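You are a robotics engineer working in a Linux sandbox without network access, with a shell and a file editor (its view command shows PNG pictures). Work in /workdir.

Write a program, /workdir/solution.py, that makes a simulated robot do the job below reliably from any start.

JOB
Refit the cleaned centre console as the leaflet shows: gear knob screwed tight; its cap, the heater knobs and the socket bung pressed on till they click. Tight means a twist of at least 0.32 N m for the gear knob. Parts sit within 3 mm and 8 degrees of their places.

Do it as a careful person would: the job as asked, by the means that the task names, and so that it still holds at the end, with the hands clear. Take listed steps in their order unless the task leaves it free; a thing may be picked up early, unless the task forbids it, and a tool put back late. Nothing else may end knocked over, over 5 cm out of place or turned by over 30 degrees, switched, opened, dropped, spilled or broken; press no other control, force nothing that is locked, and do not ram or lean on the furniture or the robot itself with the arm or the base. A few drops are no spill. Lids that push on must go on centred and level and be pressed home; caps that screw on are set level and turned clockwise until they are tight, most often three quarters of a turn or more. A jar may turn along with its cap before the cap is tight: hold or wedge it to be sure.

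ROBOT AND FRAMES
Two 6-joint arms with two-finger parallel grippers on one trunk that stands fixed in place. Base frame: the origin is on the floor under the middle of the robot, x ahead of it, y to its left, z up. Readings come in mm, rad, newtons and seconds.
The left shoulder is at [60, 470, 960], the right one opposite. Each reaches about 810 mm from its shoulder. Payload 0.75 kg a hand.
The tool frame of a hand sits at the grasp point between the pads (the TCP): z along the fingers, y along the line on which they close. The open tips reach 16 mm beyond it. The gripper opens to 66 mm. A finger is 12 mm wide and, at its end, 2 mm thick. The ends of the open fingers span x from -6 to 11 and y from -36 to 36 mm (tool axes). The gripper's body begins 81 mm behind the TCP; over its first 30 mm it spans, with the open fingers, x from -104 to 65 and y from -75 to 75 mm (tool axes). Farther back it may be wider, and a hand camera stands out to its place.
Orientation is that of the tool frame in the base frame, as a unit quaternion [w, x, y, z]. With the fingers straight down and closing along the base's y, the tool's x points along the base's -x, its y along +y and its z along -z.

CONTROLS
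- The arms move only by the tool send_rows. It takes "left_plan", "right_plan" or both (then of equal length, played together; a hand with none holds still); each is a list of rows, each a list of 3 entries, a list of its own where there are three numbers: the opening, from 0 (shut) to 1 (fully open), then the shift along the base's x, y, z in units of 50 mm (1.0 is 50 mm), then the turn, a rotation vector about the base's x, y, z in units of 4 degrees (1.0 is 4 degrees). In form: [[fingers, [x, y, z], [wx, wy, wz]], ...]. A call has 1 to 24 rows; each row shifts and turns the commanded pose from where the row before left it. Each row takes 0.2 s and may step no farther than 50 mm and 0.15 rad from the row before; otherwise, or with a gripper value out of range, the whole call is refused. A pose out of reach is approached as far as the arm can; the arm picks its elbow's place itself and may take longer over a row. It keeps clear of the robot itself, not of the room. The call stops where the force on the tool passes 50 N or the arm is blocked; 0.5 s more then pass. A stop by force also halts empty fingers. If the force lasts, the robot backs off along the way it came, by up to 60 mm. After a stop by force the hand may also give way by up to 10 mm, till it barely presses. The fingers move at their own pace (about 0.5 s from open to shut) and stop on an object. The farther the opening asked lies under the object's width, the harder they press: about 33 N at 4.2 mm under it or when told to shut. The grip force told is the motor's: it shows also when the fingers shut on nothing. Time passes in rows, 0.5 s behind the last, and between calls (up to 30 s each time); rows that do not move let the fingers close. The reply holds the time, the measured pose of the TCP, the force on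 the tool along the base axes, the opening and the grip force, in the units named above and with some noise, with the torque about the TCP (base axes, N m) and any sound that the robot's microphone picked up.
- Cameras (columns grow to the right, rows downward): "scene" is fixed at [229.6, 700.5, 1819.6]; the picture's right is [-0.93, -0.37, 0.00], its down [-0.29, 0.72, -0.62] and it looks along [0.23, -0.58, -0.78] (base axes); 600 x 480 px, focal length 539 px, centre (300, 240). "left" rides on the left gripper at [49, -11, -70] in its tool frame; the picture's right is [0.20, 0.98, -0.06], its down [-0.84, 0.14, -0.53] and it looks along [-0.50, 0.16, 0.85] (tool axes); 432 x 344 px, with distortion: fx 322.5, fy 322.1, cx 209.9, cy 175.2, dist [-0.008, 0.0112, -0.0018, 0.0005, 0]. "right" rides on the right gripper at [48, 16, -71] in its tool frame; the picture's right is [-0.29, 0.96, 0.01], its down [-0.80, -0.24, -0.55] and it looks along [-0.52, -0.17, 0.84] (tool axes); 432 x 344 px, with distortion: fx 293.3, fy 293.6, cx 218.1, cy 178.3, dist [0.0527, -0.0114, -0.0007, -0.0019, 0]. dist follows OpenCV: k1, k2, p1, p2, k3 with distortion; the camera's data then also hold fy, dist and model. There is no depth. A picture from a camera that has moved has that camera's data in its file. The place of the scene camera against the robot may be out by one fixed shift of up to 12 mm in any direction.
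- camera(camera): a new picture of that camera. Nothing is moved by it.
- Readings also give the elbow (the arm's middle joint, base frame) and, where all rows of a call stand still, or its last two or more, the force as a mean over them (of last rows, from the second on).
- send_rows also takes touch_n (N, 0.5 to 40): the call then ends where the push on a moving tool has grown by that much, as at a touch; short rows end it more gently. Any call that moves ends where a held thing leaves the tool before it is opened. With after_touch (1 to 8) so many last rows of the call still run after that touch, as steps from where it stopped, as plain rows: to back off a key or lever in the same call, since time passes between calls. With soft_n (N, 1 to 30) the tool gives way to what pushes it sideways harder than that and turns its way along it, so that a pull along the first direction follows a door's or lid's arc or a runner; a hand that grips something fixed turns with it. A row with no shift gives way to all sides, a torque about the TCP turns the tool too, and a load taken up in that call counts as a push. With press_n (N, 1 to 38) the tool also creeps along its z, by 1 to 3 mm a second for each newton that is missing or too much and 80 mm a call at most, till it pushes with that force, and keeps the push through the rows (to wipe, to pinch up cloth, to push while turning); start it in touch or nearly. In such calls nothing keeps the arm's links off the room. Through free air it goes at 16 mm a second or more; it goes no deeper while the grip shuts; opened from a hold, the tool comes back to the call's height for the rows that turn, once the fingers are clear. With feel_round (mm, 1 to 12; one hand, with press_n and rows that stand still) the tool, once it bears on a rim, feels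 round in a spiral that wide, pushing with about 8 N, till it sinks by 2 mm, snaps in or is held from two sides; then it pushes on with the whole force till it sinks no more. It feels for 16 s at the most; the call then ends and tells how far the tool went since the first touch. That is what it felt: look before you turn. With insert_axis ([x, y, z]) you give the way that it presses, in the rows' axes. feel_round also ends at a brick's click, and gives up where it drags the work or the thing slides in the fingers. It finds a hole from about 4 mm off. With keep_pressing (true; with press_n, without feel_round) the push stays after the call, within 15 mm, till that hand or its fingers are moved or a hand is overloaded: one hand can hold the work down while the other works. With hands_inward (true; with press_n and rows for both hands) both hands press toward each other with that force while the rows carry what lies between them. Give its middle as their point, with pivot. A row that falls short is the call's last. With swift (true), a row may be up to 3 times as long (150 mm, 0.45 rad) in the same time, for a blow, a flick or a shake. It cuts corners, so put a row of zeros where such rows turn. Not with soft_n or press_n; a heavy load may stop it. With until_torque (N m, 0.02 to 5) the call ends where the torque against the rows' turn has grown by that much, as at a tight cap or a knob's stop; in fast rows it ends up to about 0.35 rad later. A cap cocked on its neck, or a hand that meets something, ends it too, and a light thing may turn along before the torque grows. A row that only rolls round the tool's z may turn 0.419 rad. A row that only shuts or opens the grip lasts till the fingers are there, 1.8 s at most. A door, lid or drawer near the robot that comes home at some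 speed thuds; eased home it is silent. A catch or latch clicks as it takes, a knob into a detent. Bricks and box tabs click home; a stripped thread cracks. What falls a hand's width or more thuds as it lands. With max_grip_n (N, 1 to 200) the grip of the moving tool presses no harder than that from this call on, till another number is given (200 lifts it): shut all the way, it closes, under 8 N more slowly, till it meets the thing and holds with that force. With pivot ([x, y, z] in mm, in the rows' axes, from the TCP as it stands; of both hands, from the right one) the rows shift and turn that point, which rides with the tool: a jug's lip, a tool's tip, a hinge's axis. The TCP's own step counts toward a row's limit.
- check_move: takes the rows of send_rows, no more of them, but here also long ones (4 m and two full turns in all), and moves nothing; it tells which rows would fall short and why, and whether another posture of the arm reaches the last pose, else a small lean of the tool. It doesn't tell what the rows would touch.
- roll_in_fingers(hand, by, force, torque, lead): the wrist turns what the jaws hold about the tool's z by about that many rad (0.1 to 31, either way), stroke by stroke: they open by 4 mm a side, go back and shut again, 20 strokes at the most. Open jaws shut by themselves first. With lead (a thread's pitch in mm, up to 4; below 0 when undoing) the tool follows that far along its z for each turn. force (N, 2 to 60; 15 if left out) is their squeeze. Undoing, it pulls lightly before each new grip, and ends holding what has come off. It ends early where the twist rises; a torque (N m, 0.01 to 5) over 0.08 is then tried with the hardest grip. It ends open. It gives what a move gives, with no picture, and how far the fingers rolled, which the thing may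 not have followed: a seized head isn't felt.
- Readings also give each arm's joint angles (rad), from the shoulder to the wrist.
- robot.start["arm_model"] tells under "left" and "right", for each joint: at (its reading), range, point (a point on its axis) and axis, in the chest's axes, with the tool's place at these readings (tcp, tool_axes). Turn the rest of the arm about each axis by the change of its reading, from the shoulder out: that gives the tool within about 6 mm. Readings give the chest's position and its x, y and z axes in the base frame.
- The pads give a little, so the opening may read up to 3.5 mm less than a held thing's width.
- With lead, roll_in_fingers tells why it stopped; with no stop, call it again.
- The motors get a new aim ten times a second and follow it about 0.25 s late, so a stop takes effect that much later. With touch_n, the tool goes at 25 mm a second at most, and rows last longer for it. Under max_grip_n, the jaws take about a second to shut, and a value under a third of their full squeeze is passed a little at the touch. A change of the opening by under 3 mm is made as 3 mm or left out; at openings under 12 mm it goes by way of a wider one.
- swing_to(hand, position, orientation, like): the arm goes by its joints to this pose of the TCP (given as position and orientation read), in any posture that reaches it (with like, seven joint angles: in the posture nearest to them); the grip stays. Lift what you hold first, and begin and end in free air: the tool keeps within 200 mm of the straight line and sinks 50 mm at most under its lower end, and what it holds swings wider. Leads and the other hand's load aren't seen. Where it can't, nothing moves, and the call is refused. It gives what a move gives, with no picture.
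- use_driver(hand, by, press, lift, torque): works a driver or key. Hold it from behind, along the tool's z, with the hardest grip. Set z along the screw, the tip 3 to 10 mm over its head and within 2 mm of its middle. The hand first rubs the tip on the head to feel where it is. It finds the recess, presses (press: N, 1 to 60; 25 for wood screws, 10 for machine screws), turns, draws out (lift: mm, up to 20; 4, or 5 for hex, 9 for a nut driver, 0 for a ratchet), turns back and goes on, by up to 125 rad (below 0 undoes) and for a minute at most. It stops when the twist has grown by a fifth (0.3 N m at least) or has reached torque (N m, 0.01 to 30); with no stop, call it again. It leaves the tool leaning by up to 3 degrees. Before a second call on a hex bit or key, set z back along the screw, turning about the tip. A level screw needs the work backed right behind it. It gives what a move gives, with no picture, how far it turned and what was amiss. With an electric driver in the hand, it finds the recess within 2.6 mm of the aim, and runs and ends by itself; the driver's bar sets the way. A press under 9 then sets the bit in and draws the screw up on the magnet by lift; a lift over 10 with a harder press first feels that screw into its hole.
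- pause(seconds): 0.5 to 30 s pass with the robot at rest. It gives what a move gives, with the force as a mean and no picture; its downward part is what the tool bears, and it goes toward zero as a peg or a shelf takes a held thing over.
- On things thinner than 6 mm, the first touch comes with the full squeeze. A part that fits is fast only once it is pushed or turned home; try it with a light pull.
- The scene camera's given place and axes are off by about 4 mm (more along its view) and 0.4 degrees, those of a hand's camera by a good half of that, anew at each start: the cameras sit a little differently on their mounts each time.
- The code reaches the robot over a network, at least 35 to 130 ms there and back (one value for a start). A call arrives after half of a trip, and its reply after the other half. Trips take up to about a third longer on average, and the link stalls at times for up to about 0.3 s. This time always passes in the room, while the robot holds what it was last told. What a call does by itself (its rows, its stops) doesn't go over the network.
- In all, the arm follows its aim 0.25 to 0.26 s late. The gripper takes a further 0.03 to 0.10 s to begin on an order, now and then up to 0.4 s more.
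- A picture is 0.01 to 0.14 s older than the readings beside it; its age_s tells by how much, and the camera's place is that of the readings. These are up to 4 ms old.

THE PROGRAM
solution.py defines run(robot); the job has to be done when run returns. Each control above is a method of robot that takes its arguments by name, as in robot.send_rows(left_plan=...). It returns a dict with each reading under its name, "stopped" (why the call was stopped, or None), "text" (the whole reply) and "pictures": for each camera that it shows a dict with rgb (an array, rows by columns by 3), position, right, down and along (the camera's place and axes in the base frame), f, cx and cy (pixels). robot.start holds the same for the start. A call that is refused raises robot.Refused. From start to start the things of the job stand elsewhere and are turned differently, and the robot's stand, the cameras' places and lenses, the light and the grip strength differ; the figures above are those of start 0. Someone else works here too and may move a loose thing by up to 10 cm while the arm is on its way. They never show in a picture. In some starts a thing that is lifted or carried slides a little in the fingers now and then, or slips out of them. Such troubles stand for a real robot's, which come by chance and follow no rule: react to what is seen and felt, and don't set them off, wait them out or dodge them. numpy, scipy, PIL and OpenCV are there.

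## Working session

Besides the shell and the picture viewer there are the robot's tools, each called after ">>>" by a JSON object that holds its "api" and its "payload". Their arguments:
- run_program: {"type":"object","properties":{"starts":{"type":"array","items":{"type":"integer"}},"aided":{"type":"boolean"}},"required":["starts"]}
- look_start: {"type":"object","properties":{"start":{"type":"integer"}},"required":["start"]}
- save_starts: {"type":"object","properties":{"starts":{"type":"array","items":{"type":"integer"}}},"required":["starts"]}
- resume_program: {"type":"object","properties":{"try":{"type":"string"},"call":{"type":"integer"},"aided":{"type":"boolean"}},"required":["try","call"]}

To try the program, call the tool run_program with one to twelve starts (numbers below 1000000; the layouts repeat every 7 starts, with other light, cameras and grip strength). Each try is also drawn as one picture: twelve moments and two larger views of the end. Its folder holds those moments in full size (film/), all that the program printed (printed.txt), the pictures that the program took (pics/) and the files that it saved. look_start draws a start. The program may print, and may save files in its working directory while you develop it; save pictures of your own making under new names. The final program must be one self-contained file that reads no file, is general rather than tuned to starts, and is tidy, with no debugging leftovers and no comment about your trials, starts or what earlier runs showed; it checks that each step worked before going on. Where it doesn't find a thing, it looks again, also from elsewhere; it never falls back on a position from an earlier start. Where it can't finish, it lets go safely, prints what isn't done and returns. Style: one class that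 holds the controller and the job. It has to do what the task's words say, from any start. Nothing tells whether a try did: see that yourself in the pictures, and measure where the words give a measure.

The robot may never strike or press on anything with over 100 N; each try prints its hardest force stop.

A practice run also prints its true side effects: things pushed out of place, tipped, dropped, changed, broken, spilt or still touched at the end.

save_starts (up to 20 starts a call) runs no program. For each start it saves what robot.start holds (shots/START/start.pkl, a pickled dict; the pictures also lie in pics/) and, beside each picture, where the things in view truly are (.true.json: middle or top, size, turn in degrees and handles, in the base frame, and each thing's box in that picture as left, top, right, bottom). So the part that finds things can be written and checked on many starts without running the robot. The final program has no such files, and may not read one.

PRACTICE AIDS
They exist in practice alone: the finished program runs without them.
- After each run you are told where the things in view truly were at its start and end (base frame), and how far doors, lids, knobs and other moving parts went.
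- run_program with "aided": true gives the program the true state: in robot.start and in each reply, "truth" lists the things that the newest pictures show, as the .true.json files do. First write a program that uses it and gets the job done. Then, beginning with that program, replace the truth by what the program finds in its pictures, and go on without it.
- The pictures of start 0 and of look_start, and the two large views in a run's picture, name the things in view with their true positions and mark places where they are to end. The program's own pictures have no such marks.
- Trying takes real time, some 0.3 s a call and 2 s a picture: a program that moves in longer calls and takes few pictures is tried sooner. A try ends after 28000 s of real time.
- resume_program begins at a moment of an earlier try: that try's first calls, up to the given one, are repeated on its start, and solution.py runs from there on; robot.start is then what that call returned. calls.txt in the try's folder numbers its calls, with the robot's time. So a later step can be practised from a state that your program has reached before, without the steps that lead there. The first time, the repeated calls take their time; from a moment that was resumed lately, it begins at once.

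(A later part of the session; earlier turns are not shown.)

View /workdir/tmp/m.png

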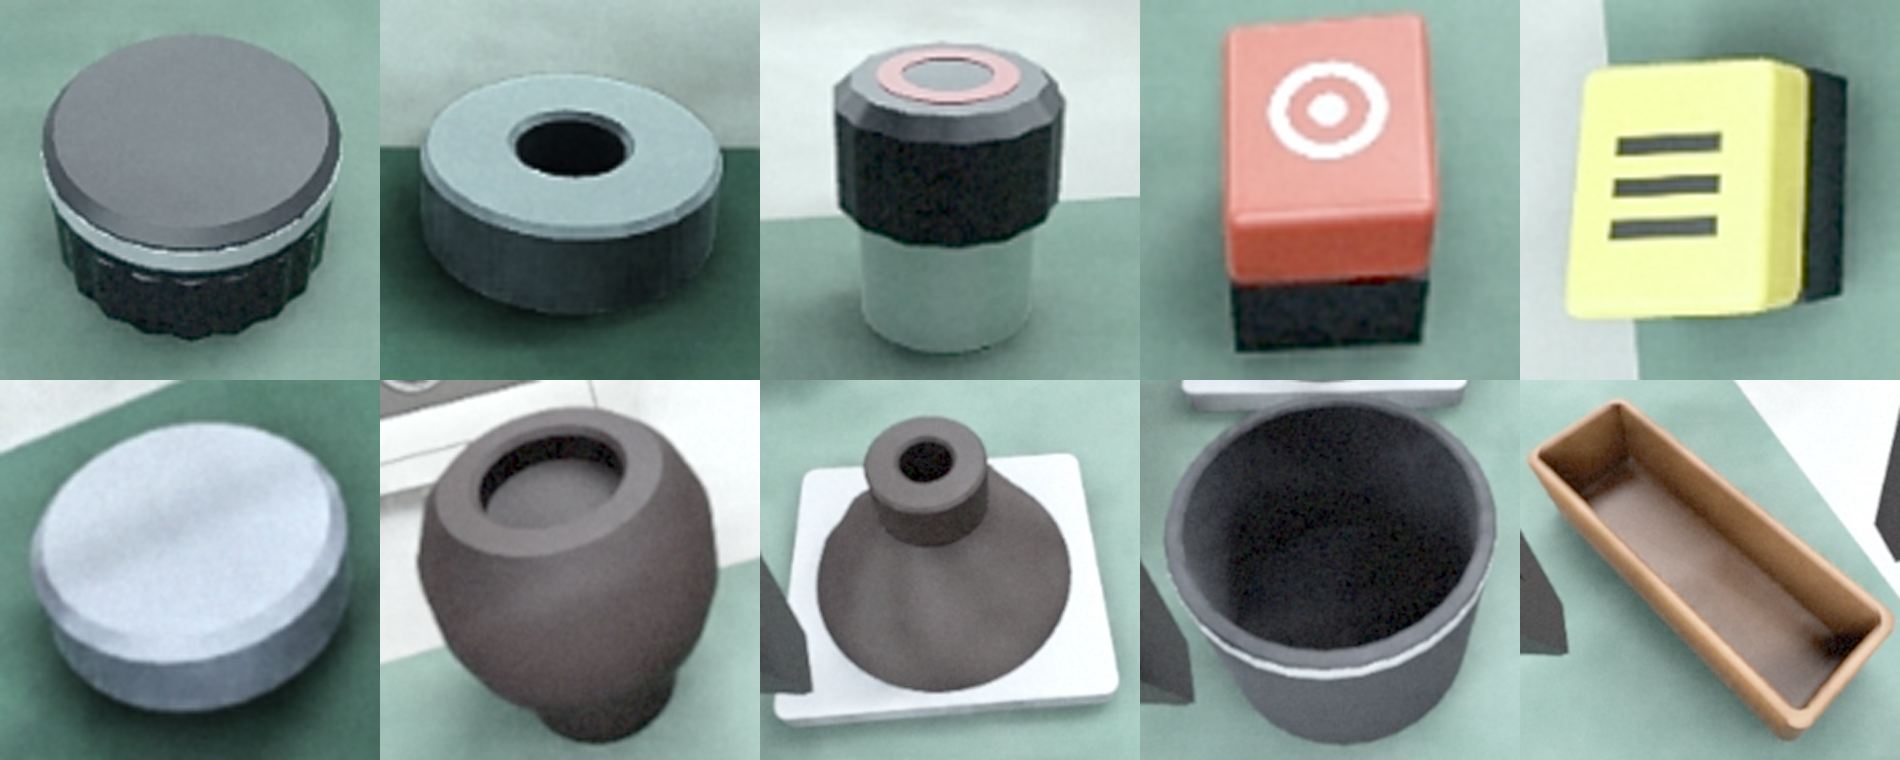

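```bash
cd /workdir; ls; ls src dev tmp runs; wc -l src/* dev/*.py; cat src/a_math.py src/b_shapes.py
```

```text
dev
pics
runs
shots
solution.py
src
start0
tmp
dev:
base.py
geo.py
lib.py
mont.py

runs:
002_start1
003_start0
004_start0
005_start0
005_start1
005_start2
005_start3
005_start4
005_start5
006_start1
007_start1
008_start1
009_start0
009_start1
009_start4

src:
a_math.py
b_shapes.py
c_vision.py

tmp:
a.py
b.py
cal.pkl
cal.py
cons.pkl
cons.py
err.py
err2.py
fing.py
m.png
m2.png
mounts.pkl
parts.py
   94 src/a_math.py
  156 src/b_shapes.py
  183 src/c_vision.py
   55 dev/base.py
   50 dev/geo.py
   26 dev/lib.py
   18 dev/mont.py
  582 total
import itertools
from types import SimpleNamespace as Record

import cv2
import numpy as np
from scipy.optimize import linear_sum_assignment
from scipy.spatial.transform import Rotation

# ---------------------------------------------------------------- poses (4 x 4, mm and rad)

DEG = np.pi / 180
UP = np.array([0.0, 0.0, 1.0])
FINGERS_DOWN = np.diag([-1.0, 1.0, -1.0, 1.0])
norm = np.linalg.norm


def shift(x=0.0, y=0.0, z=0.0):
    pose = np.eye(4)
    pose[:3, 3] = x, y, z
    return pose


def turn_z(angle):
    c, s = np.cos(angle), np.sin(angle)
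    return np.array([[c, -s, 0, 0], [s, c, 0, 0], [0, 0, 1, 0], [0, 0, 0, 1.0]])


def turn_y(angle):
    c, s = np.cos(angle), np.sin(angle)
    return np.array([[c, 0, s, 0], [0, 1, 0, 0], [-s, 0, c, 0], [0, 0, 0, 1.0]])


def as_pose(step):
    """The pose given by a shift and a rotation vector."""
    pose = shift(*step[:3])
    pose[:3, :3] = cv2.Rodrigues(np.array(step[3:6], float))[0]
    return pose


def as_step(pose):
    """The shift and the rotation vector of a pose."""
    m = pose[:3, :3]
    axis = np.array([m[2, 1] - m[1, 2], m[0, 2] - m[2, 0], m[1, 0] - m[0, 1]]) / 2
    sine, cosine = norm(axis), (np.trace(m) - 1) / 2
    if cosine < -0.9:
        return np.concatenate([pose[:3, 3], Rotation.from_matrix(m).as_rotvec()])
    return np.concatenate([pose[:3, 3], axis * (np.arctan2(sine, cosine) / sine if sine > 1e-9 else 1.0)])


def inverse(pose):
    back = np.eye(4)
    back[:3, :3] = pose[:3, :3].T
    back[:3, 3] = -pose[:3, 3] @ pose[:3, :3]
    return back


def carry(pose, points):
    return np.asarray(points, float) @ pose[:3, :3].T + pose[:3, 3]


def adjoint(pose):
    """Takes a small step in the pose's own frame to the same step in the outer frame."""
    m = np.zeros((6, 6))
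    m[:3, :3] = m[3:, 3:] = pose[:3, :3]
    m[:3, 3:] = np.cross(pose[:3, 3], pose[:3, :3].T).T
    return m


def blend(first, second, share):
    """The pose that share of the straight way from the first to the second."""
    return first @ as_pose(as_step(inverse(first) @ second) * share)


def yaw_of(pose):
    return np.arctan2(pose[1, 0] - pose[0, 1], pose[0, 0] + pose[1, 1])


def lean_of(pose):
    return np.arccos(np.clip(pose[2, 2], -1, 1))


def wrap(angle, period=2 * np.pi):
    return (angle + period / 2) % period - period / 2


def unit(vectors):
    return vectors / np.maximum(norm(vectors, axis=-1, keepdims=True), 1e-9)


def spread(*sigmas):
    """Covariance from three deviations in mm and three in degrees."""
    return np.diag((np.array(sigmas, float) * [1, 1, 1, DEG, DEG, DEG]) ** 2)


# ---------------------------------------------------------------- outlines
# An edge row holds a point, its tangent, the brighter side (1: left of the tangent, -1: right, 0: either)
# and a weight. Loops run anticlockwise seen from above, so their left is their inside.

def edge_rows(points, tangents, bright=0, weight=1.0):
    rows = np.empty((len(points), 8))
    rows[:, :3], rows[:, 3:6], rows[:, 6], rows[:, 7] = points, tangents, bright, weight
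    return rows


def line(start, end, pitch=2.0, **style):
    start, end = np.array(start, float), np.array(end, float)
    count = max(2, round(norm(end - start) / pitch))
    return edge_rows(start + np.outer((np.arange(count) + 0.5) / count, end - start), unit(end - start), **style)


def circle(x, y, z, radius, count=40, **style):
    angle = (np.arange(count) + 0.5) * 2 * np.pi / count
    c, s = np.cos(angle), np.sin(angle)
    return edge_rows(np.column_stack([x + radius * c, y + radius * s, 0 * c + z]), np.column_stack([-s, c, 0 * c]), **style)


def oblong(x, y, z, half_x, half_y, corner=0.0, pitch=2.0, **style):
    """A rectangle whose corners are rounded or, if they are small, left out."""
    a, b = half_x - corner, half_y - corner
    ends = (((half_x, -b), (half_x, b)), ((a, half_y), (-a, half_y)), ((-half_x, b), (-half_x, -b)), ((-a, -half_y), (a, -half_y)))
    rows = [line((*start, 0), (*end, 0), pitch, **style) for start, end in ends]
    if corner > 3:
        arcs = circle(0, 0, 0, corner, 4 * max(1, round(1.5 * corner / pitch)), **style)
        arcs[:, :2] += np.sign(arcs[:, :2]) * [a, b]
        rows.append(arcs)
    rows = np.vstack(rows)
    rows[:, :3] += x, y, z
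    return rows


def outward(loop):
    return np.column_stack([loop[:, 4], -loop[:, 3], np.zeros(len(loop))])


def slant(loop, eye):
    """For each point of a level loop, how far the eye is outside it for each mm that it is above."""
    sight = eye - loop[:, :3]
    return (sight * outward(loop)).sum(1) / np.maximum(sight[:, 2], 1e-3)


def rod_sides(x, y, low, high, radius, eye, **style):
    """The two sides of an upright cylinder as seen from the eye."""
    towards = np.arctan2(eye[1] - y, eye[0] - x)
    half = np.arccos(min(radius / max(np.hypot(eye[0] - x, eye[1] - y), 1e-6), 1))
    (x0, y0), (x1, y1) = ((x + radius * np.cos(a), y + radius * np.sin(a)) for a in (towards + half, towards - half))
    return np.vstack([line((x0, y0, low), (x0, y0, high), **style), line((x1, y1, high), (x1, y1, low), **style)])


def finger_outline(gap):
    """The outline of both fingers in the tool's frame, as the hand's camera sees it."""
    lines = (((-14.5, 3.46, -20), (-3.15, 0.33, 12)), ((-0.95, -0.07, 16), (5.25, -0.07, 16)),
             ((8.66, 3.25, 13), (13.53, 13.74, -11)))
    return np.vstack([line(*((x, side * (gap / 2 + y), z) for x, y, z in ends), pitch=1.2, bright=side)
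                      for side in (-1, 1) for ends in lines])


def finger_hulls(gap):
    """Convex pieces in the tool's frame that cover the fingers and their feet."""
    finger = [(-1.73, 0, 16), (8.05, 0, 16), (8.05, 1.95, 16), (-1.73, 1.95, 16), (-31, 8, -66), (-31, 38, -66),
              (19, 5.2, -38), (19, 25.6, -38), (19, 8, -66), (19, 38, -66)]
    foot = [(x, y, z) for x, z in ((14, -26), (25, -33), (31, -45), (31, -62), (0, -62)) for y in (5, 30)]
    return [(np.array(piece, float) + [0, gap / 2, 0]) * [1, side, 1] for side in (-1, 1) for piece in (finger, foot)]


def make_solid(half_x, half_y, *profile):
    """A profile of (radius, height, shade of the next face) swept round a rectangle, which may be a point.

    The profile runs outward along the bottom, up the outside and inward over the top.
    """
    table = np.array(profile, float)
    corners, shade = table[:, :2], table[:-1, 2]
    run = unit(np.diff(corners, axis=0))
    if half_x:
        ring = oblong(0, 0, 0, half_x, half_y, min(half_x / 6, 2), (half_x + half_y) / 11)
    else:
        ring = circle(0, 0, 0, 0)
    section = np.zeros((260, 260), np.uint8)
    cv2.fillPoly(section, [np.rint((np.where(corners == 0, [-2, 0], corners) + 2) * 64).astype(np.int32)], 1, shift=4)
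    return Record(core=np.array([half_x, half_y], float), corners=corners, shade=shade, ring=ring,
                  normals=np.column_stack([run[:, 1], -run[:, 0]]), section=cv2.erode(section, np.ones((3, 3))))


def swept(solid, corners):
    """Points all round a solid for each (radius, height)."""
    return solid.ring[:, :3] + corners[:, None, :1] * outward(solid.ring) + corners[:, None, 1:] * UP


def pierces(solid, points, directions):
    """Whether rays from points pass through a solid."""
    path = points[:, None] + np.geomspace(0.8, 70, 22)[:, None] * directions[:, None]
    radius = norm(np.maximum(np.abs(path[..., :2]) - solid.core, 0), axis=-1)
    cell = np.clip(np.rint((np.stack([path[..., 2], radius]) + 2) * 4), 0, 259).astype(int)
    return solid.section[cell[0], cell[1]].any(1)


def solid_rings(solid, eye):
    """The level edges of a solid that show from the eye: rims, creases and changes of shade."""
    points = swept(solid, solid.corners[1:-1])
    sight = unit(eye - points)
    sight = np.stack([(sight * outward(solid.ring)).sum(-1), sight[..., 2]], -1)
    lower, upper = solid.normals[:-1, None], solid.normals[1:, None]
    lower_shows, upper_shows = (sight * lower).sum(-1), (sight * upper).sum(-1)
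    bend = np.arctan2(lower[..., 0] * upper[..., 1] - lower[..., 1] * upper[..., 0], (lower * upper).sum(-1))
    step = np.diff(solid.shade)[:, None]
    rim = (lower_shows * upper_shows < 0) & (bend > 0)
    both = np.minimum(lower_shows, upper_shows) > 0.12
    painted = both & (np.abs(step) > 0.2)
    crease = both & ~painted & (np.abs(bend) > 40 * DEG)
    rows = np.empty(points.shape[:2] + (8,))
    rows[..., :3], rows[..., 3:6] = points, solid.ring[:, 3:6]
    rows[..., 6] = np.sign(np.where(rim, upper_shows, np.where(painted, step, upper[..., 1] - lower[..., 1])))
    rows[..., 7] = np.where(crease, 0.3 * np.abs(bend), 1.0)
    shade = np.where(upper_shows > 0, solid.shade[1:, None], solid.shade[:-1, None])
    return rows[painted | crease], rows[rim], shade[rim]


def solid_sides(solid, eye):
    """The outline of a solid's flanks, with the solid to the left, and their shades."""
    rows, shades = [np.empty((0, 8))], []
    for low, high, (out, up), shade in zip(solid.corners, solid.corners[1:], solid.normals, solid.shade):
        if out < 0.3 or high[1] - low[1] < 3:
            continue
        for signs in ((1, 1), (-1, 1), (-1, -1), (1, -1)) if solid.core[0] else ((0, 0),):
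            x, y = solid.core * signs
            cosine = (low[0] - up * (eye[2] - low[1]) / out) / max(np.hypot(eye[0] - x, eye[1] - y), 1e-6)
            for side in (1, -1) if abs(cosine) < 1 else ():
                angle = np.arctan2(eye[1] - y, eye[0] - x) + side * np.arccos(cosine)
                c, s = np.cos(angle), np.sin(angle)
                if c * signs[0] >= 0 and s * signs[1] >= 0:
                    rows.append(line(*((x + r * c, y + r * s, z) for r, z in (low, high)[::side]), pitch=2.5))
                    shades += [shade] * len(rows[-1])
    return np.vstack(rows), shades


def solids_outline(solids, eye):
    """All edges of a part that show from the eye."""
    rows = []
    for solid in solids:
        inner, rims, rim_shades = solid_rings(solid, eye)
        sides, side_shades = solid_sides(solid, eye)
        outer, dark = np.vstack([rims, sides]), np.concatenate([rim_shades, side_shades]) < 0.25
        backed = pierces(solid, outer[:, :3], unit(outer[:, :3] - eye))
        outer[:, 6] *= np.where(backed, 1, -1.0 * dark)
        outer[:, 7] *= np.where(backed & dark, 0.4, 1)
        rows += [inner, outer]
    rows = np.vstack(rows)
    sight = unit(eye - rows[:, :3])
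    return rows[~np.any([pierces(solid, rows[:, :3], sight) for solid in solids], axis=0)]
```

```bash
cd /workdir; cat src/c_vision.py; cat dev/base.py dev/lib.py dev/geo.py dev/mont.py
```

```text
# ---------------------------------------------------------------- pictures and edge fitting

def make_view(picture):
    """A picture with its lens, its stated pose and a mask of the pixels that may be used."""
    axes = np.array([picture["right"], picture["down"], picture["along"]], float).T
    left, _, right = np.linalg.svd(axes)
    pose = shift(*picture["position"])
    pose[:3, :3] = left @ right
    rgb = np.asarray(picture["rgb"], np.float32)
    return Record(rgb=rgb, soft=cv2.GaussianBlur(rgb, (0, 0), 0.7), stated=pose, pose=pose,
                  focal=np.array([picture["f"], picture.get("fy", picture["f"])], float),
                  centre=np.array([picture["cx"], picture["cy"]], float) - 0.5,
                  lens=np.array(picture.get("dist", np.zeros(5)), float),
                  free=np.ones(rgb.shape[:2], np.uint8), slopes={})


def project(view, points):
    """Pixels of points given in the camera's frame; those behind it land far outside."""
    depth = np.maximum(points[..., 2], 1e-3)
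    x, y = points[..., 0] / depth, points[..., 1] / depth
    k1, k2, p1, p2, k3 = view.lens
    inside = x * x + y * y < 2
    r2 = np.where(inside, x * x + y * y, 2)
    gain = 1 + r2 * (k1 + r2 * (k2 + r2 * k3))
    bent = np.stack([x * gain + inside * (2 * p1 * x * y + p2 * (r2 + 2 * x * x)),
                     y * gain + inside * (p1 * (r2 + 2 * y * y) + 2 * p2 * x * y)], -1)
    return np.clip(bent * view.focal + view.centre, -2e4, 2e4)


def rays(view, pixels):
    """Unit lines of sight of pixels, in the camera's frame."""
    matrix = np.array([[view.focal[0], 0, view.centre[0]], [0, view.focal[1], view.centre[1]], [0, 0, 1]])
    flat = cv2.undistortPoints(np.array(pixels, float).reshape(-1, 1, 2), matrix, view.lens)[:, 0]
    return unit(np.column_stack([flat, np.ones(len(flat))]))


def sample(image, pixels):
    """Values of an image between its pixels."""
    flat = np.asarray(pixels, np.float32).reshape(-1, 2)
    padded = np.zeros((-(-max(len(flat), 1) // 512) * 512, 2), np.float32)
    padded[:len(flat)] = flat
    values = cv2.remap(image, padded.reshape(-1, 512, 2), None, cv2.INTER_LINEAR, borderMode=cv2.BORDER_REPLICATE)
    return values.reshape(len(padded), -1)[:len(flat)].reshape(np.shape(pixels)[:-1] + image.shape[2:])


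def usable(view, pixels, free=None):
    """Which pixels lie in the picture and are not masked."""
    free = view.free if free is None else free
    rows, columns = free.shape
    u, v = np.rint(pixels[..., 0]).astype(int), np.rint(pixels[..., 1]).astype(int)
    inside = (u >= 2) & (v >= 2) & (u < columns - 2) & (v < rows - 2)
    return inside & (free[np.clip(v, 0, rows - 1), np.clip(u, 0, columns - 1)] > 0)


def blot(view, mask, points, margin, value=0):
    """Paints the hull of points (camera frame), widened by a margin in pixels, into a mask."""
    points = points[points[:, 2] > 3]
    if len(points) > 2:
        hull = cv2.convexHull(np.rint(project(view, points)).astype(np.int32))
        cv2.fillConvexPoly(mask, hull, value)
        if margin >= 1:
            cv2.polylines(mask, [hull], True, value, int(2 * margin))


def edge_pixels(view, pose, edges):
    """Pixels and picture normals of edges: rows of point, tangent, bright side and weight."""
    points = carry(pose, edges[:, :3])
    pixels = project(view, points)
    along = unit(project(view, points + 0.05 * edges[:, 3:6] @ pose[:3, :3].T) - pixels)
    pixels[points[:, 2] < 10] = -1e4
    return pixels, np.column_stack([along[:, 1], -along[:, 0]])


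def edge_candidates(view, pixels, normals, bright, reach):
    """Offsets along each normal of the three clearest steps in colour, and how clear they are (0 to 1)."""
    pitch = 0.5 if reach < 6 else 1.0
    offsets = np.arange(-reach - 2 * pitch, reach + 2.1 * pitch, pitch)
    line = pixels[:, None] + offsets[:, None] * normals[:, None]
    side = 1.3 * normals[:, None, ::-1] * [1, -1]
    profile = (sample(view.soft, line) + sample(view.soft, line + side) + sample(view.soft, line - side)) / 3
    slope = (profile[:, 2:] - profile[:, :-2]) / (2 * pitch)
    size = np.sqrt((slope ** 2).mean(-1))
    size[slope.sum(-1) * bright[:, None] < 0] = 0
    before, middle, after = size[:, :-2], size[:, 1:-1], size[:, 2:]
    contrast = np.maximum(middle - 1.0, 0) / (profile[:, 2:-2].mean(-1) + 60)
    clear = np.where((middle >= before) & (middle > after), contrast / (contrast + 0.025), 0)
    where = offsets[2:-2] + pitch * np.clip(0.5 * (before - after) / np.minimum(before - 2 * middle + after, -1e-6), -1, 1)
    best = np.argsort(-clear, axis=1)[:, :3]
    return np.take_along_axis(where, best, 1), np.take_along_axis(clear, best, 1)


def fit_edges(view, outline, pose, covariance, reaches=(6, 3, 2), expected=None, free=None):
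    """Moves a model (pose: in the camera's frame) onto the picture's edges.

    outline(eye) gives its edges as seen from a point. The covariance, in the model's frame, holds
    it near the expected pose. Gives the pose, what the picture tells about it (info), how much of
    the outline was in view (seen) and the share of that which lies on edges (support).
    """
    expected = pose if expected is None else expected
    stiffness = np.linalg.inv(covariance + np.diag([1e-4] * 3 + [1e-8] * 3))
    result = Record(pose=pose, info=np.zeros((6, 6)), support=0.0, seen=0.0, count=0, strain=0.0)
    for reach in reaches:
        every = outline(inverse(pose)[:3, 3])
        pixels, normals = edge_pixels(view, pose, every)
        keep = usable(view, pixels, free)
        if keep.sum() < 8:
            return result
        edges, pixels, normals = every[keep], pixels[keep], normals[keep]
        where, clear = edge_candidates(view, pixels, normals, edges[:, 6], reach)
        rank = clear * (clear / np.maximum(clear[:, :1], 1e-6)) ** 2
        index = np.arange(len(edges))
        for width in np.maximum(reach * np.array([0.7, 0.45, 0.3, 0.2]), 0.6):
            points = carry(pose, edges[:, :3])
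            misses = where - ((project(view, points) - pixels) * normals).sum(1)[:, None]
            votes = rank / (1 + (misses / width) ** 2) ** 2
            pick = votes.argmax(1)
            miss, weight = misses[index, pick], votes[index, pick] * edges[:, 7] * 0.5
            across = normals * view.focal / points[:, 2:]
            pull = np.column_stack([across, -(across * points[:, :2]).sum(1) / points[:, 2]]) @ pose[:3, :3]
            jacobian = np.hstack([pull, np.cross(edges[:, :3], pull)])
            info = jacobian.T @ (jacobian * weight[:, None])
            away = as_step(inverse(expected) @ pose)
            pose = pose @ as_pose(np.linalg.solve(info + stiffness, jacobian.T @ (weight * miss) - stiffness @ away))
    on_edge = np.minimum(clear[index, pick] / 0.3, 1) * np.exp(-0.5 * (miss / 1.2) ** 2)
    return Record(pose=pose, info=info, support=np.average(on_edge, weights=edges[:, 7]),
                  seen=edges[:, 7].sum() / every[:, 7].sum(), count=on_edge.sum(),
                  strain=np.sqrt(away @ stiffness @ away), edges=edges, miss=miss, on_edge=on_edge)


def slope_maps(view, width):
    """For eight directions, how near each pixel is to an edge that gets brighter that way; then the same for either way."""
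    if width not in view.slopes:
        dx, dy = (cv2.Sobel(view.soft, cv2.CV_32F, *order, scale=1 / 8) for order in ((1, 0), (0, 1)))
        channel = (dx ** 2 + dy ** 2).argmax(-1)[..., None]
        size = np.sqrt((dx ** 2 + dy ** 2).mean(-1))
        angle = np.arctan2(np.take_along_axis(dy, channel, 2), np.take_along_axis(dx, channel, 2))[..., 0]
        contrast = np.maximum(size - 1.5, 0) / (view.soft.mean(-1) + 60)
        clear = contrast / (contrast + 0.02) * view.free
        disc = cv2.getStructuringElement(cv2.MORPH_ELLIPSE, (2 * width - 1,) * 2)
        maps = np.array([cv2.GaussianBlur(cv2.dilate(clear * np.maximum(np.cos(angle - k * np.pi / 4), 0) ** 4, disc),
                                          (0, 0), 0.5 * width) for k in range(8)], np.float32)
        either = np.maximum(maps, np.roll(maps, 4, 0))
        crossing = 0.5 * np.roll(either, 2, 0)
        view.slopes[width] = np.concatenate([maps - crossing, either - crossing])
    return view.slopes[width]


def shift_scores(view, pixels, normals, edges, shifts, width, free=None):
    """How well edges lie on the picture's for each shift in pixels: summed score and weight in view."""
    maps = slope_maps(view, width)
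    facing = normals * np.where(edges[:, 6:7] < 0, -1, 1)
    layer = np.rint(np.arctan2(facing[:, 1], facing[:, 0]) * 4 / np.pi).astype(int) % 8 + 8 * (edges[:, 6] == 0)
    moved = np.rint(pixels + shifts[:, None]).astype(int)
    weight = usable(view, moved, free) * edges[:, 7]
    values = maps[layer, np.clip(moved[..., 1], 0, maps.shape[1] - 1), np.clip(moved[..., 0], 0, maps.shape[2] - 1)]
    return (values * weight).sum(1), weight.sum(1)


def search_edges(view, outline, poses, radius, count=3, free=None):
    """Slides the outlines of some poses over the picture; gives the best few, swung about the camera to match."""
    width = 2 if radius < 25 else 3
    steps = np.arange(-(radius // width), radius // width + 1) * width
    shifts = np.array([s for s in itertools.product(steps, steps) if np.hypot(*s) <= radius], float)
    size = np.array(view.free.shape[::-1])
    found = []
    for pose in poses:
        edges = outline(inverse(pose)[:3, 3])
        pixels, normals = edge_pixels(view, pose, edges)
        near = np.flatnonzero(((pixels > -radius) & (pixels < size + radius)).all(1))
        if len(near) < 8:
            continue
        near = near[::1 + len(near) // 250]
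        total, weight = shift_scores(view, pixels[near], normals[near], edges[near], shifts, width, free)
        scores = (total - 0.2 * weight) / edges[near, 7].sum()
        middle = np.clip(np.median(pixels[near], axis=0), 0, size)
        for _ in range(count):
            best = scores.argmax()
            old, new = rays(view, [middle, middle + shifts[best]])
            found.append((scores[best], as_pose([0, 0, 0, *np.cross(old, new)]) @ pose))
            scores[norm(shifts - shifts[best], axis=1) < 3 * width] = -1
    return [pose for _, pose in sorted(found, key=lambda item: -item[0])[:count]]


import numpy as np, pickle, cv2
from scipy.spatial.transform import Rotation as Rot
DOWN = np.diag([-1.0, 1.0, -1.0])
def rz(d): return Rot.from_euler('z', d, degrees=True).as_matrix()
def ry(d): return Rot.from_euler('y', d, degrees=True).as_matrix()
def rx(d): return Rot.from_euler('x', d, degrees=True).as_matrix()
def q2m(q): return Rot.from_quat([q[1], q[2], q[3], q[0]]).as_matrix()
class B:
    def __init__(s, robot):
        s.r = robot; s.last = robot.start; s.log = []
        s.cmd = {h: s.pose(h) for h in ('left', 'right')}
        s.g = {h: min(1.0, s.last[h+'_finger_gap']/66) for h in ('left', 'right')}
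    def pose(s, h): return np.array(s.last[h + '_position'], float), q2m(s.last[h + '_orientation'])
    def note(s, rep, tag=''):
        s.last = {**s.last, **rep}; s.log.append((tag, rep)); return rep
    def move(s, h, p, R=None, g=None, step=40, still=0, frm='read', **kw):
        p0, R0 = s.cmd[h]
        if R is None: R = R0
        if g is not None: s.g[h] = g
        d = np.array(p, float) - p0; w = Rot.from_matrix(R @ R0.T).as_rotvec()
        n = int(max(1, np.ceil(np.linalg.norm(d) / step), np.ceil(np.linalg.norm(w) / 0.14)))
        row = [s.g[h], list(d / n / 50), list(np.degrees(w) / n / 4)]
        rows = [row] * n + [[s.g[h], [0, 0, 0], [0, 0, 0]]] * still
        while rows:
            rep = s.note(s.r.send_rows(**{h + '_plan': rows[:24]}, **kw), ('move', h, np.array(p, float), R)); rows = rows[24:]
            if rep['stopped']: print('STOP', rep['stopped']); break
        s.cmd[h] = (np.array(p, float), R)
        pp, RR = s.pose(h)
        print(h, 'cmd', np.round(p, 1), 'err', np.round(pp - p, 1), np.round(np.degrees(Rot.from_matrix(RR @ R.T).as_rotvec()), 2), 'F', rep[h + '_force'], 'gap', rep[h+'_finger_gap'], list(rep['pictures']))
        return rep
    def cam(s, c): return s.note(s.r.camera(camera=c), ('cam', c))
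    def save(s): pickle.dump([('start', s.r.start)] + s.log, open('log.pkl', 'wb'))
SH = {'left': np.array([60, 470, 960.]), 'right': np.array([60, -470, 960.])}
def reachR(h, p, roll=0, lim=585, tmin=0):
    d = np.array(p, float) - SH[h]; az = np.degrees(np.arctan2(d[1], d[0]))
    for t in range(tmin, 70):
        R = rz(az) @ ry(-t) @ rz(roll) @ DOWN
        if np.linalg.norm(d - 200 * R[:, 2]) < lim: return R
    raise ValueError(p)
UP=np.hypot(300,60); OFF=np.arctan2(60,300)
def Rz(a): return rz(np.degrees(a))
def Ry(a): return ry(np.degrees(a))
def fk(h,q):
    s=-1 if h=='left' else 1
    A=Rz(s*q[0])@Ry(q[1]); e=SH[h]+A@[60,0,300]
    Bm=A@Ry(q[2]); w=e+Bm@[0,0,300]
    R=Bm@Rz(s*q[3])@Ry(q[4])@Rz(s*q[5])
    return w+R@[0,0,199.8],R
def ik(h,p,R):
    s=-1 if h=='left' else 1
    w=p-R[:,2]*199.8-SH[h]; a=np.arctan2(w[1],w[0]); r=np.hypot(w[0],w[1]); d=np.linalg.norm(w)
    bend=np.arccos(np.clip((d*d-UP*UP-9e4)/(600*UP),-1,1))
    q1=np.arctan2(r,w[2])-np.arctan2(300*np.sin(bend),UP+300*np.cos(bend))-OFF; q2=bend+OFF
    M=(Rz(a)@Ry(q1+q2)).T@R
    return np.array([s*a,q1,q2,s*np.arctan2(M[1,2],M[0,2]),np.arccos(M[2,2]),s*np.arctan2(M[2,1],-M[2,0])])
import glob, sys, pickle, json, time
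sys.path.insert(0,'/workdir/dev')
from mont import mont
import geo
for f in sorted(glob.glob('/workdir/src/[a-z]_*.py')): exec(compile(open(f).read(), f, 'exec')) if f[-3:]=='.py' and f.split('/')[-1][0]<'k' else None
def draw(view, items, scale=2, gamma=0.7):
    im=np.ascontiguousarray(cv2.resize((255*(view.rgb/255)**gamma).astype('u1'),None,fx=scale,fy=scale,interpolation=cv2.INTER_CUBIC))
    for pose,pts,col in items:
        uv=project(view,carry(pose,pts[:,:3]))
        for i,u in enumerate(uv):
            c=col if isinstance(col,tuple) else ((0,255,0) if col[i]>.5 else (255,0,0))
            if abs(u).max()<2000: cv2.circle(im,tuple(np.int32(((u+.5)*scale-.5)*16).tolist()),int(8*max(scale,1.5)),c,-1,16,4)
    return im
def T_of(p,R):
    T=shift(*p); T[:3,:3]=R; return T
def tool_of(r,h): return T_of(r[h+'_position'],geo.q2m(r[h+'_orientation']))
def gn(res, x, nprior, its=3, c=0.7, eps=1e-4):
    """IRLS Gauss-Newton; the first nprior residuals are not robustified"""
    x=np.array(x,float)
    for _ in range(its):
        r=res(x); J=np.array([(res(x+eps*e)-r)/eps for e in np.eye(len(x))]).T; d=np.zeros(len(x))
        for _ in range(8):
            w=1/(1+((r+J@d)/c)**2); w[:nprior]=1
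            H=J.T@(J*w[:,None])+1e-9*np.eye(len(x)); d=-np.linalg.solve(H,J.T@(w*r))
        x=x+d
    return Record(x=x,fun=res(x),sd=np.sqrt(np.diag(np.linalg.inv(H))))
import numpy as np, cv2, pickle, json, sys
sys.path.insert(0,'/workdir/dev')
from scipy.spatial.transform import Rotation as Rot
from base import rz, ry, rx, q2m, DOWN, SH
from mont import mont
np.set_printoptions(precision=2, suppress=True, linewidth=200)
def camRT(p):
    R=np.array([p['right'],p['down'],p['along']]).T
    u,_,v=np.linalg.svd(R); return u@v, np.array(p['position'],float)
def proj(p, X, RT=None):
    R,t=RT or camRT(p)
    c=(X-t)@R; x=c[...,0]/c[...,2]; y=c[...,1]/c[...,2]
    if 'dist' in p:
        k1,k2,p1,p2,k3=p['dist']; r2=np.minimum(x*x+y*y,2); g=1+r2*(k1+r2*(k2+r2*k3))
        x,y=x*g+2*p1*x*y+p2*(r2+2*x*x), y*g+p1*(r2+2*y*y)+2*p2*x*y
    return np.stack([p['f']*x+p['cx']-.5,p.get('fy',p['f'])*y+p['cy']-.5],-1)
UP=np.hypot(300,60); OFF=np.arctan2(60,300)
def Rz(a): return rz(np.degrees(a))
def Ry(a): return ry(np.degrees(a))
def fk(h,q):
    s=-1 if h=='left' else 1
    A=Rz(s*q[0])@Ry(q[1]); e=SH[h]+A@[60,0,300]
    Bm=A@Ry(q[2]); w=e+Bm@[0,0,300]
    R=Bm@Rz(s*q[3])@Ry(q[4])@Rz(s*q[5])
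    return w+R@[0,0,199.8],R
def ik(h,p,R):
    s=-1 if h=='left' else 1
    w=p-R[:,2]*199.8-SH[h]; a=np.arctan2(w[1],w[0]); r=np.hypot(w[0],w[1]); d=np.linalg.norm(w)
    bend=np.arccos(np.clip((d*d-UP*UP-9e4)/(600*UP),-1,1))
    q1=np.arctan2(r,w[2])-np.arctan2(300*np.sin(bend),UP+300*np.cos(bend))-OFF; q2=bend+OFF
    M=(Rz(a)@Ry(q1+q2)).T@R
    return np.array([s*a,q1,q2,s*np.arctan2(M[1,2],M[0,2]),np.arccos(M[2,2]),s*np.arctan2(M[2,1],-M[2,0])])
def jq(r,h): return np.delete(np.array(r[h+'_joint angles']),2)
def jac(h,q):
    p,R=fk(h,q); J=np.zeros((6,6))
    for i in range(6):
        p2,R2=fk(h,q+1e-6*np.eye(6)[i]); J[:3,i]=(p2-p)/1e-6/1000; J[3:,i]=Rot.from_matrix(R2@R.T).as_rotvec()/1e-6
    return J
def tau(r,h): return jac(h,jq(r,h)).T@np.r_[r[h+'_force'],r[h+'_ft_torque']]
def shots(run):
    """hand pictures of a dev log with the readings before them"""
    L=pickle.load(open(run+'/log.pkl','rb')); last=L[0][1]; out=[]
    for t,r in L[1:]:
        if r is None: continue
        if t[0]=='cam':
            if t[1]!='scene': out.append((t[1],r['pictures'][t[1]],last))
        else: last=r
    return L[0][1],out
def mount(h,p,r):
    R,t=camRT(p); Rt=q2m(r[h+'_orientation']); return Rt.T@R, Rt.T@(t-r[h+'_position'])
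import sys, numpy as np, cv2
def mont(ims, out, cols=3, scale=1.0, rot=False, labels=None):
    L=[]
    for i,im in enumerate(ims):
        if isinstance(im,str): im=cv2.imread(im)[:,:,::-1]
        if im.ndim==2: im=np.dstack([im]*3)
        im=np.clip(im,0,255).astype(np.uint8)
        if rot: im=im[::-1,::-1]
        im=np.ascontiguousarray(cv2.resize(np.ascontiguousarray(im),None,fx=scale,fy=scale,interpolation=cv2.INTER_CUBIC if scale>1 else cv2.INTER_AREA))
        if labels is not None: cv2.putText(im,str(labels[i]),(4,14),0,0.5,(255,255,0),1)
        L.append(im)
    h=max(i.shape[0] for i in L); w=max(i.shape[1] for i in L)
    rows=(len(L)+cols-1)//cols
    M=np.zeros((rows*h,min(cols,len(L))*w,3),np.uint8)
    for k,i in enumerate(L): M[k//cols*h:k//cols*h+i.shape[0],k%cols*w:k%cols*w+i.shape[1]]=i
    cv2.imwrite(out,M[:,:,::-1])
if __name__=='__main__':
    mont(sys.argv[5:],sys.argv[1],int(sys.argv[2]),float(sys.argv[3]),int(sys.argv[4]),[a.split('/')[-1][:-4] for a in sys.argv[5:]])
```

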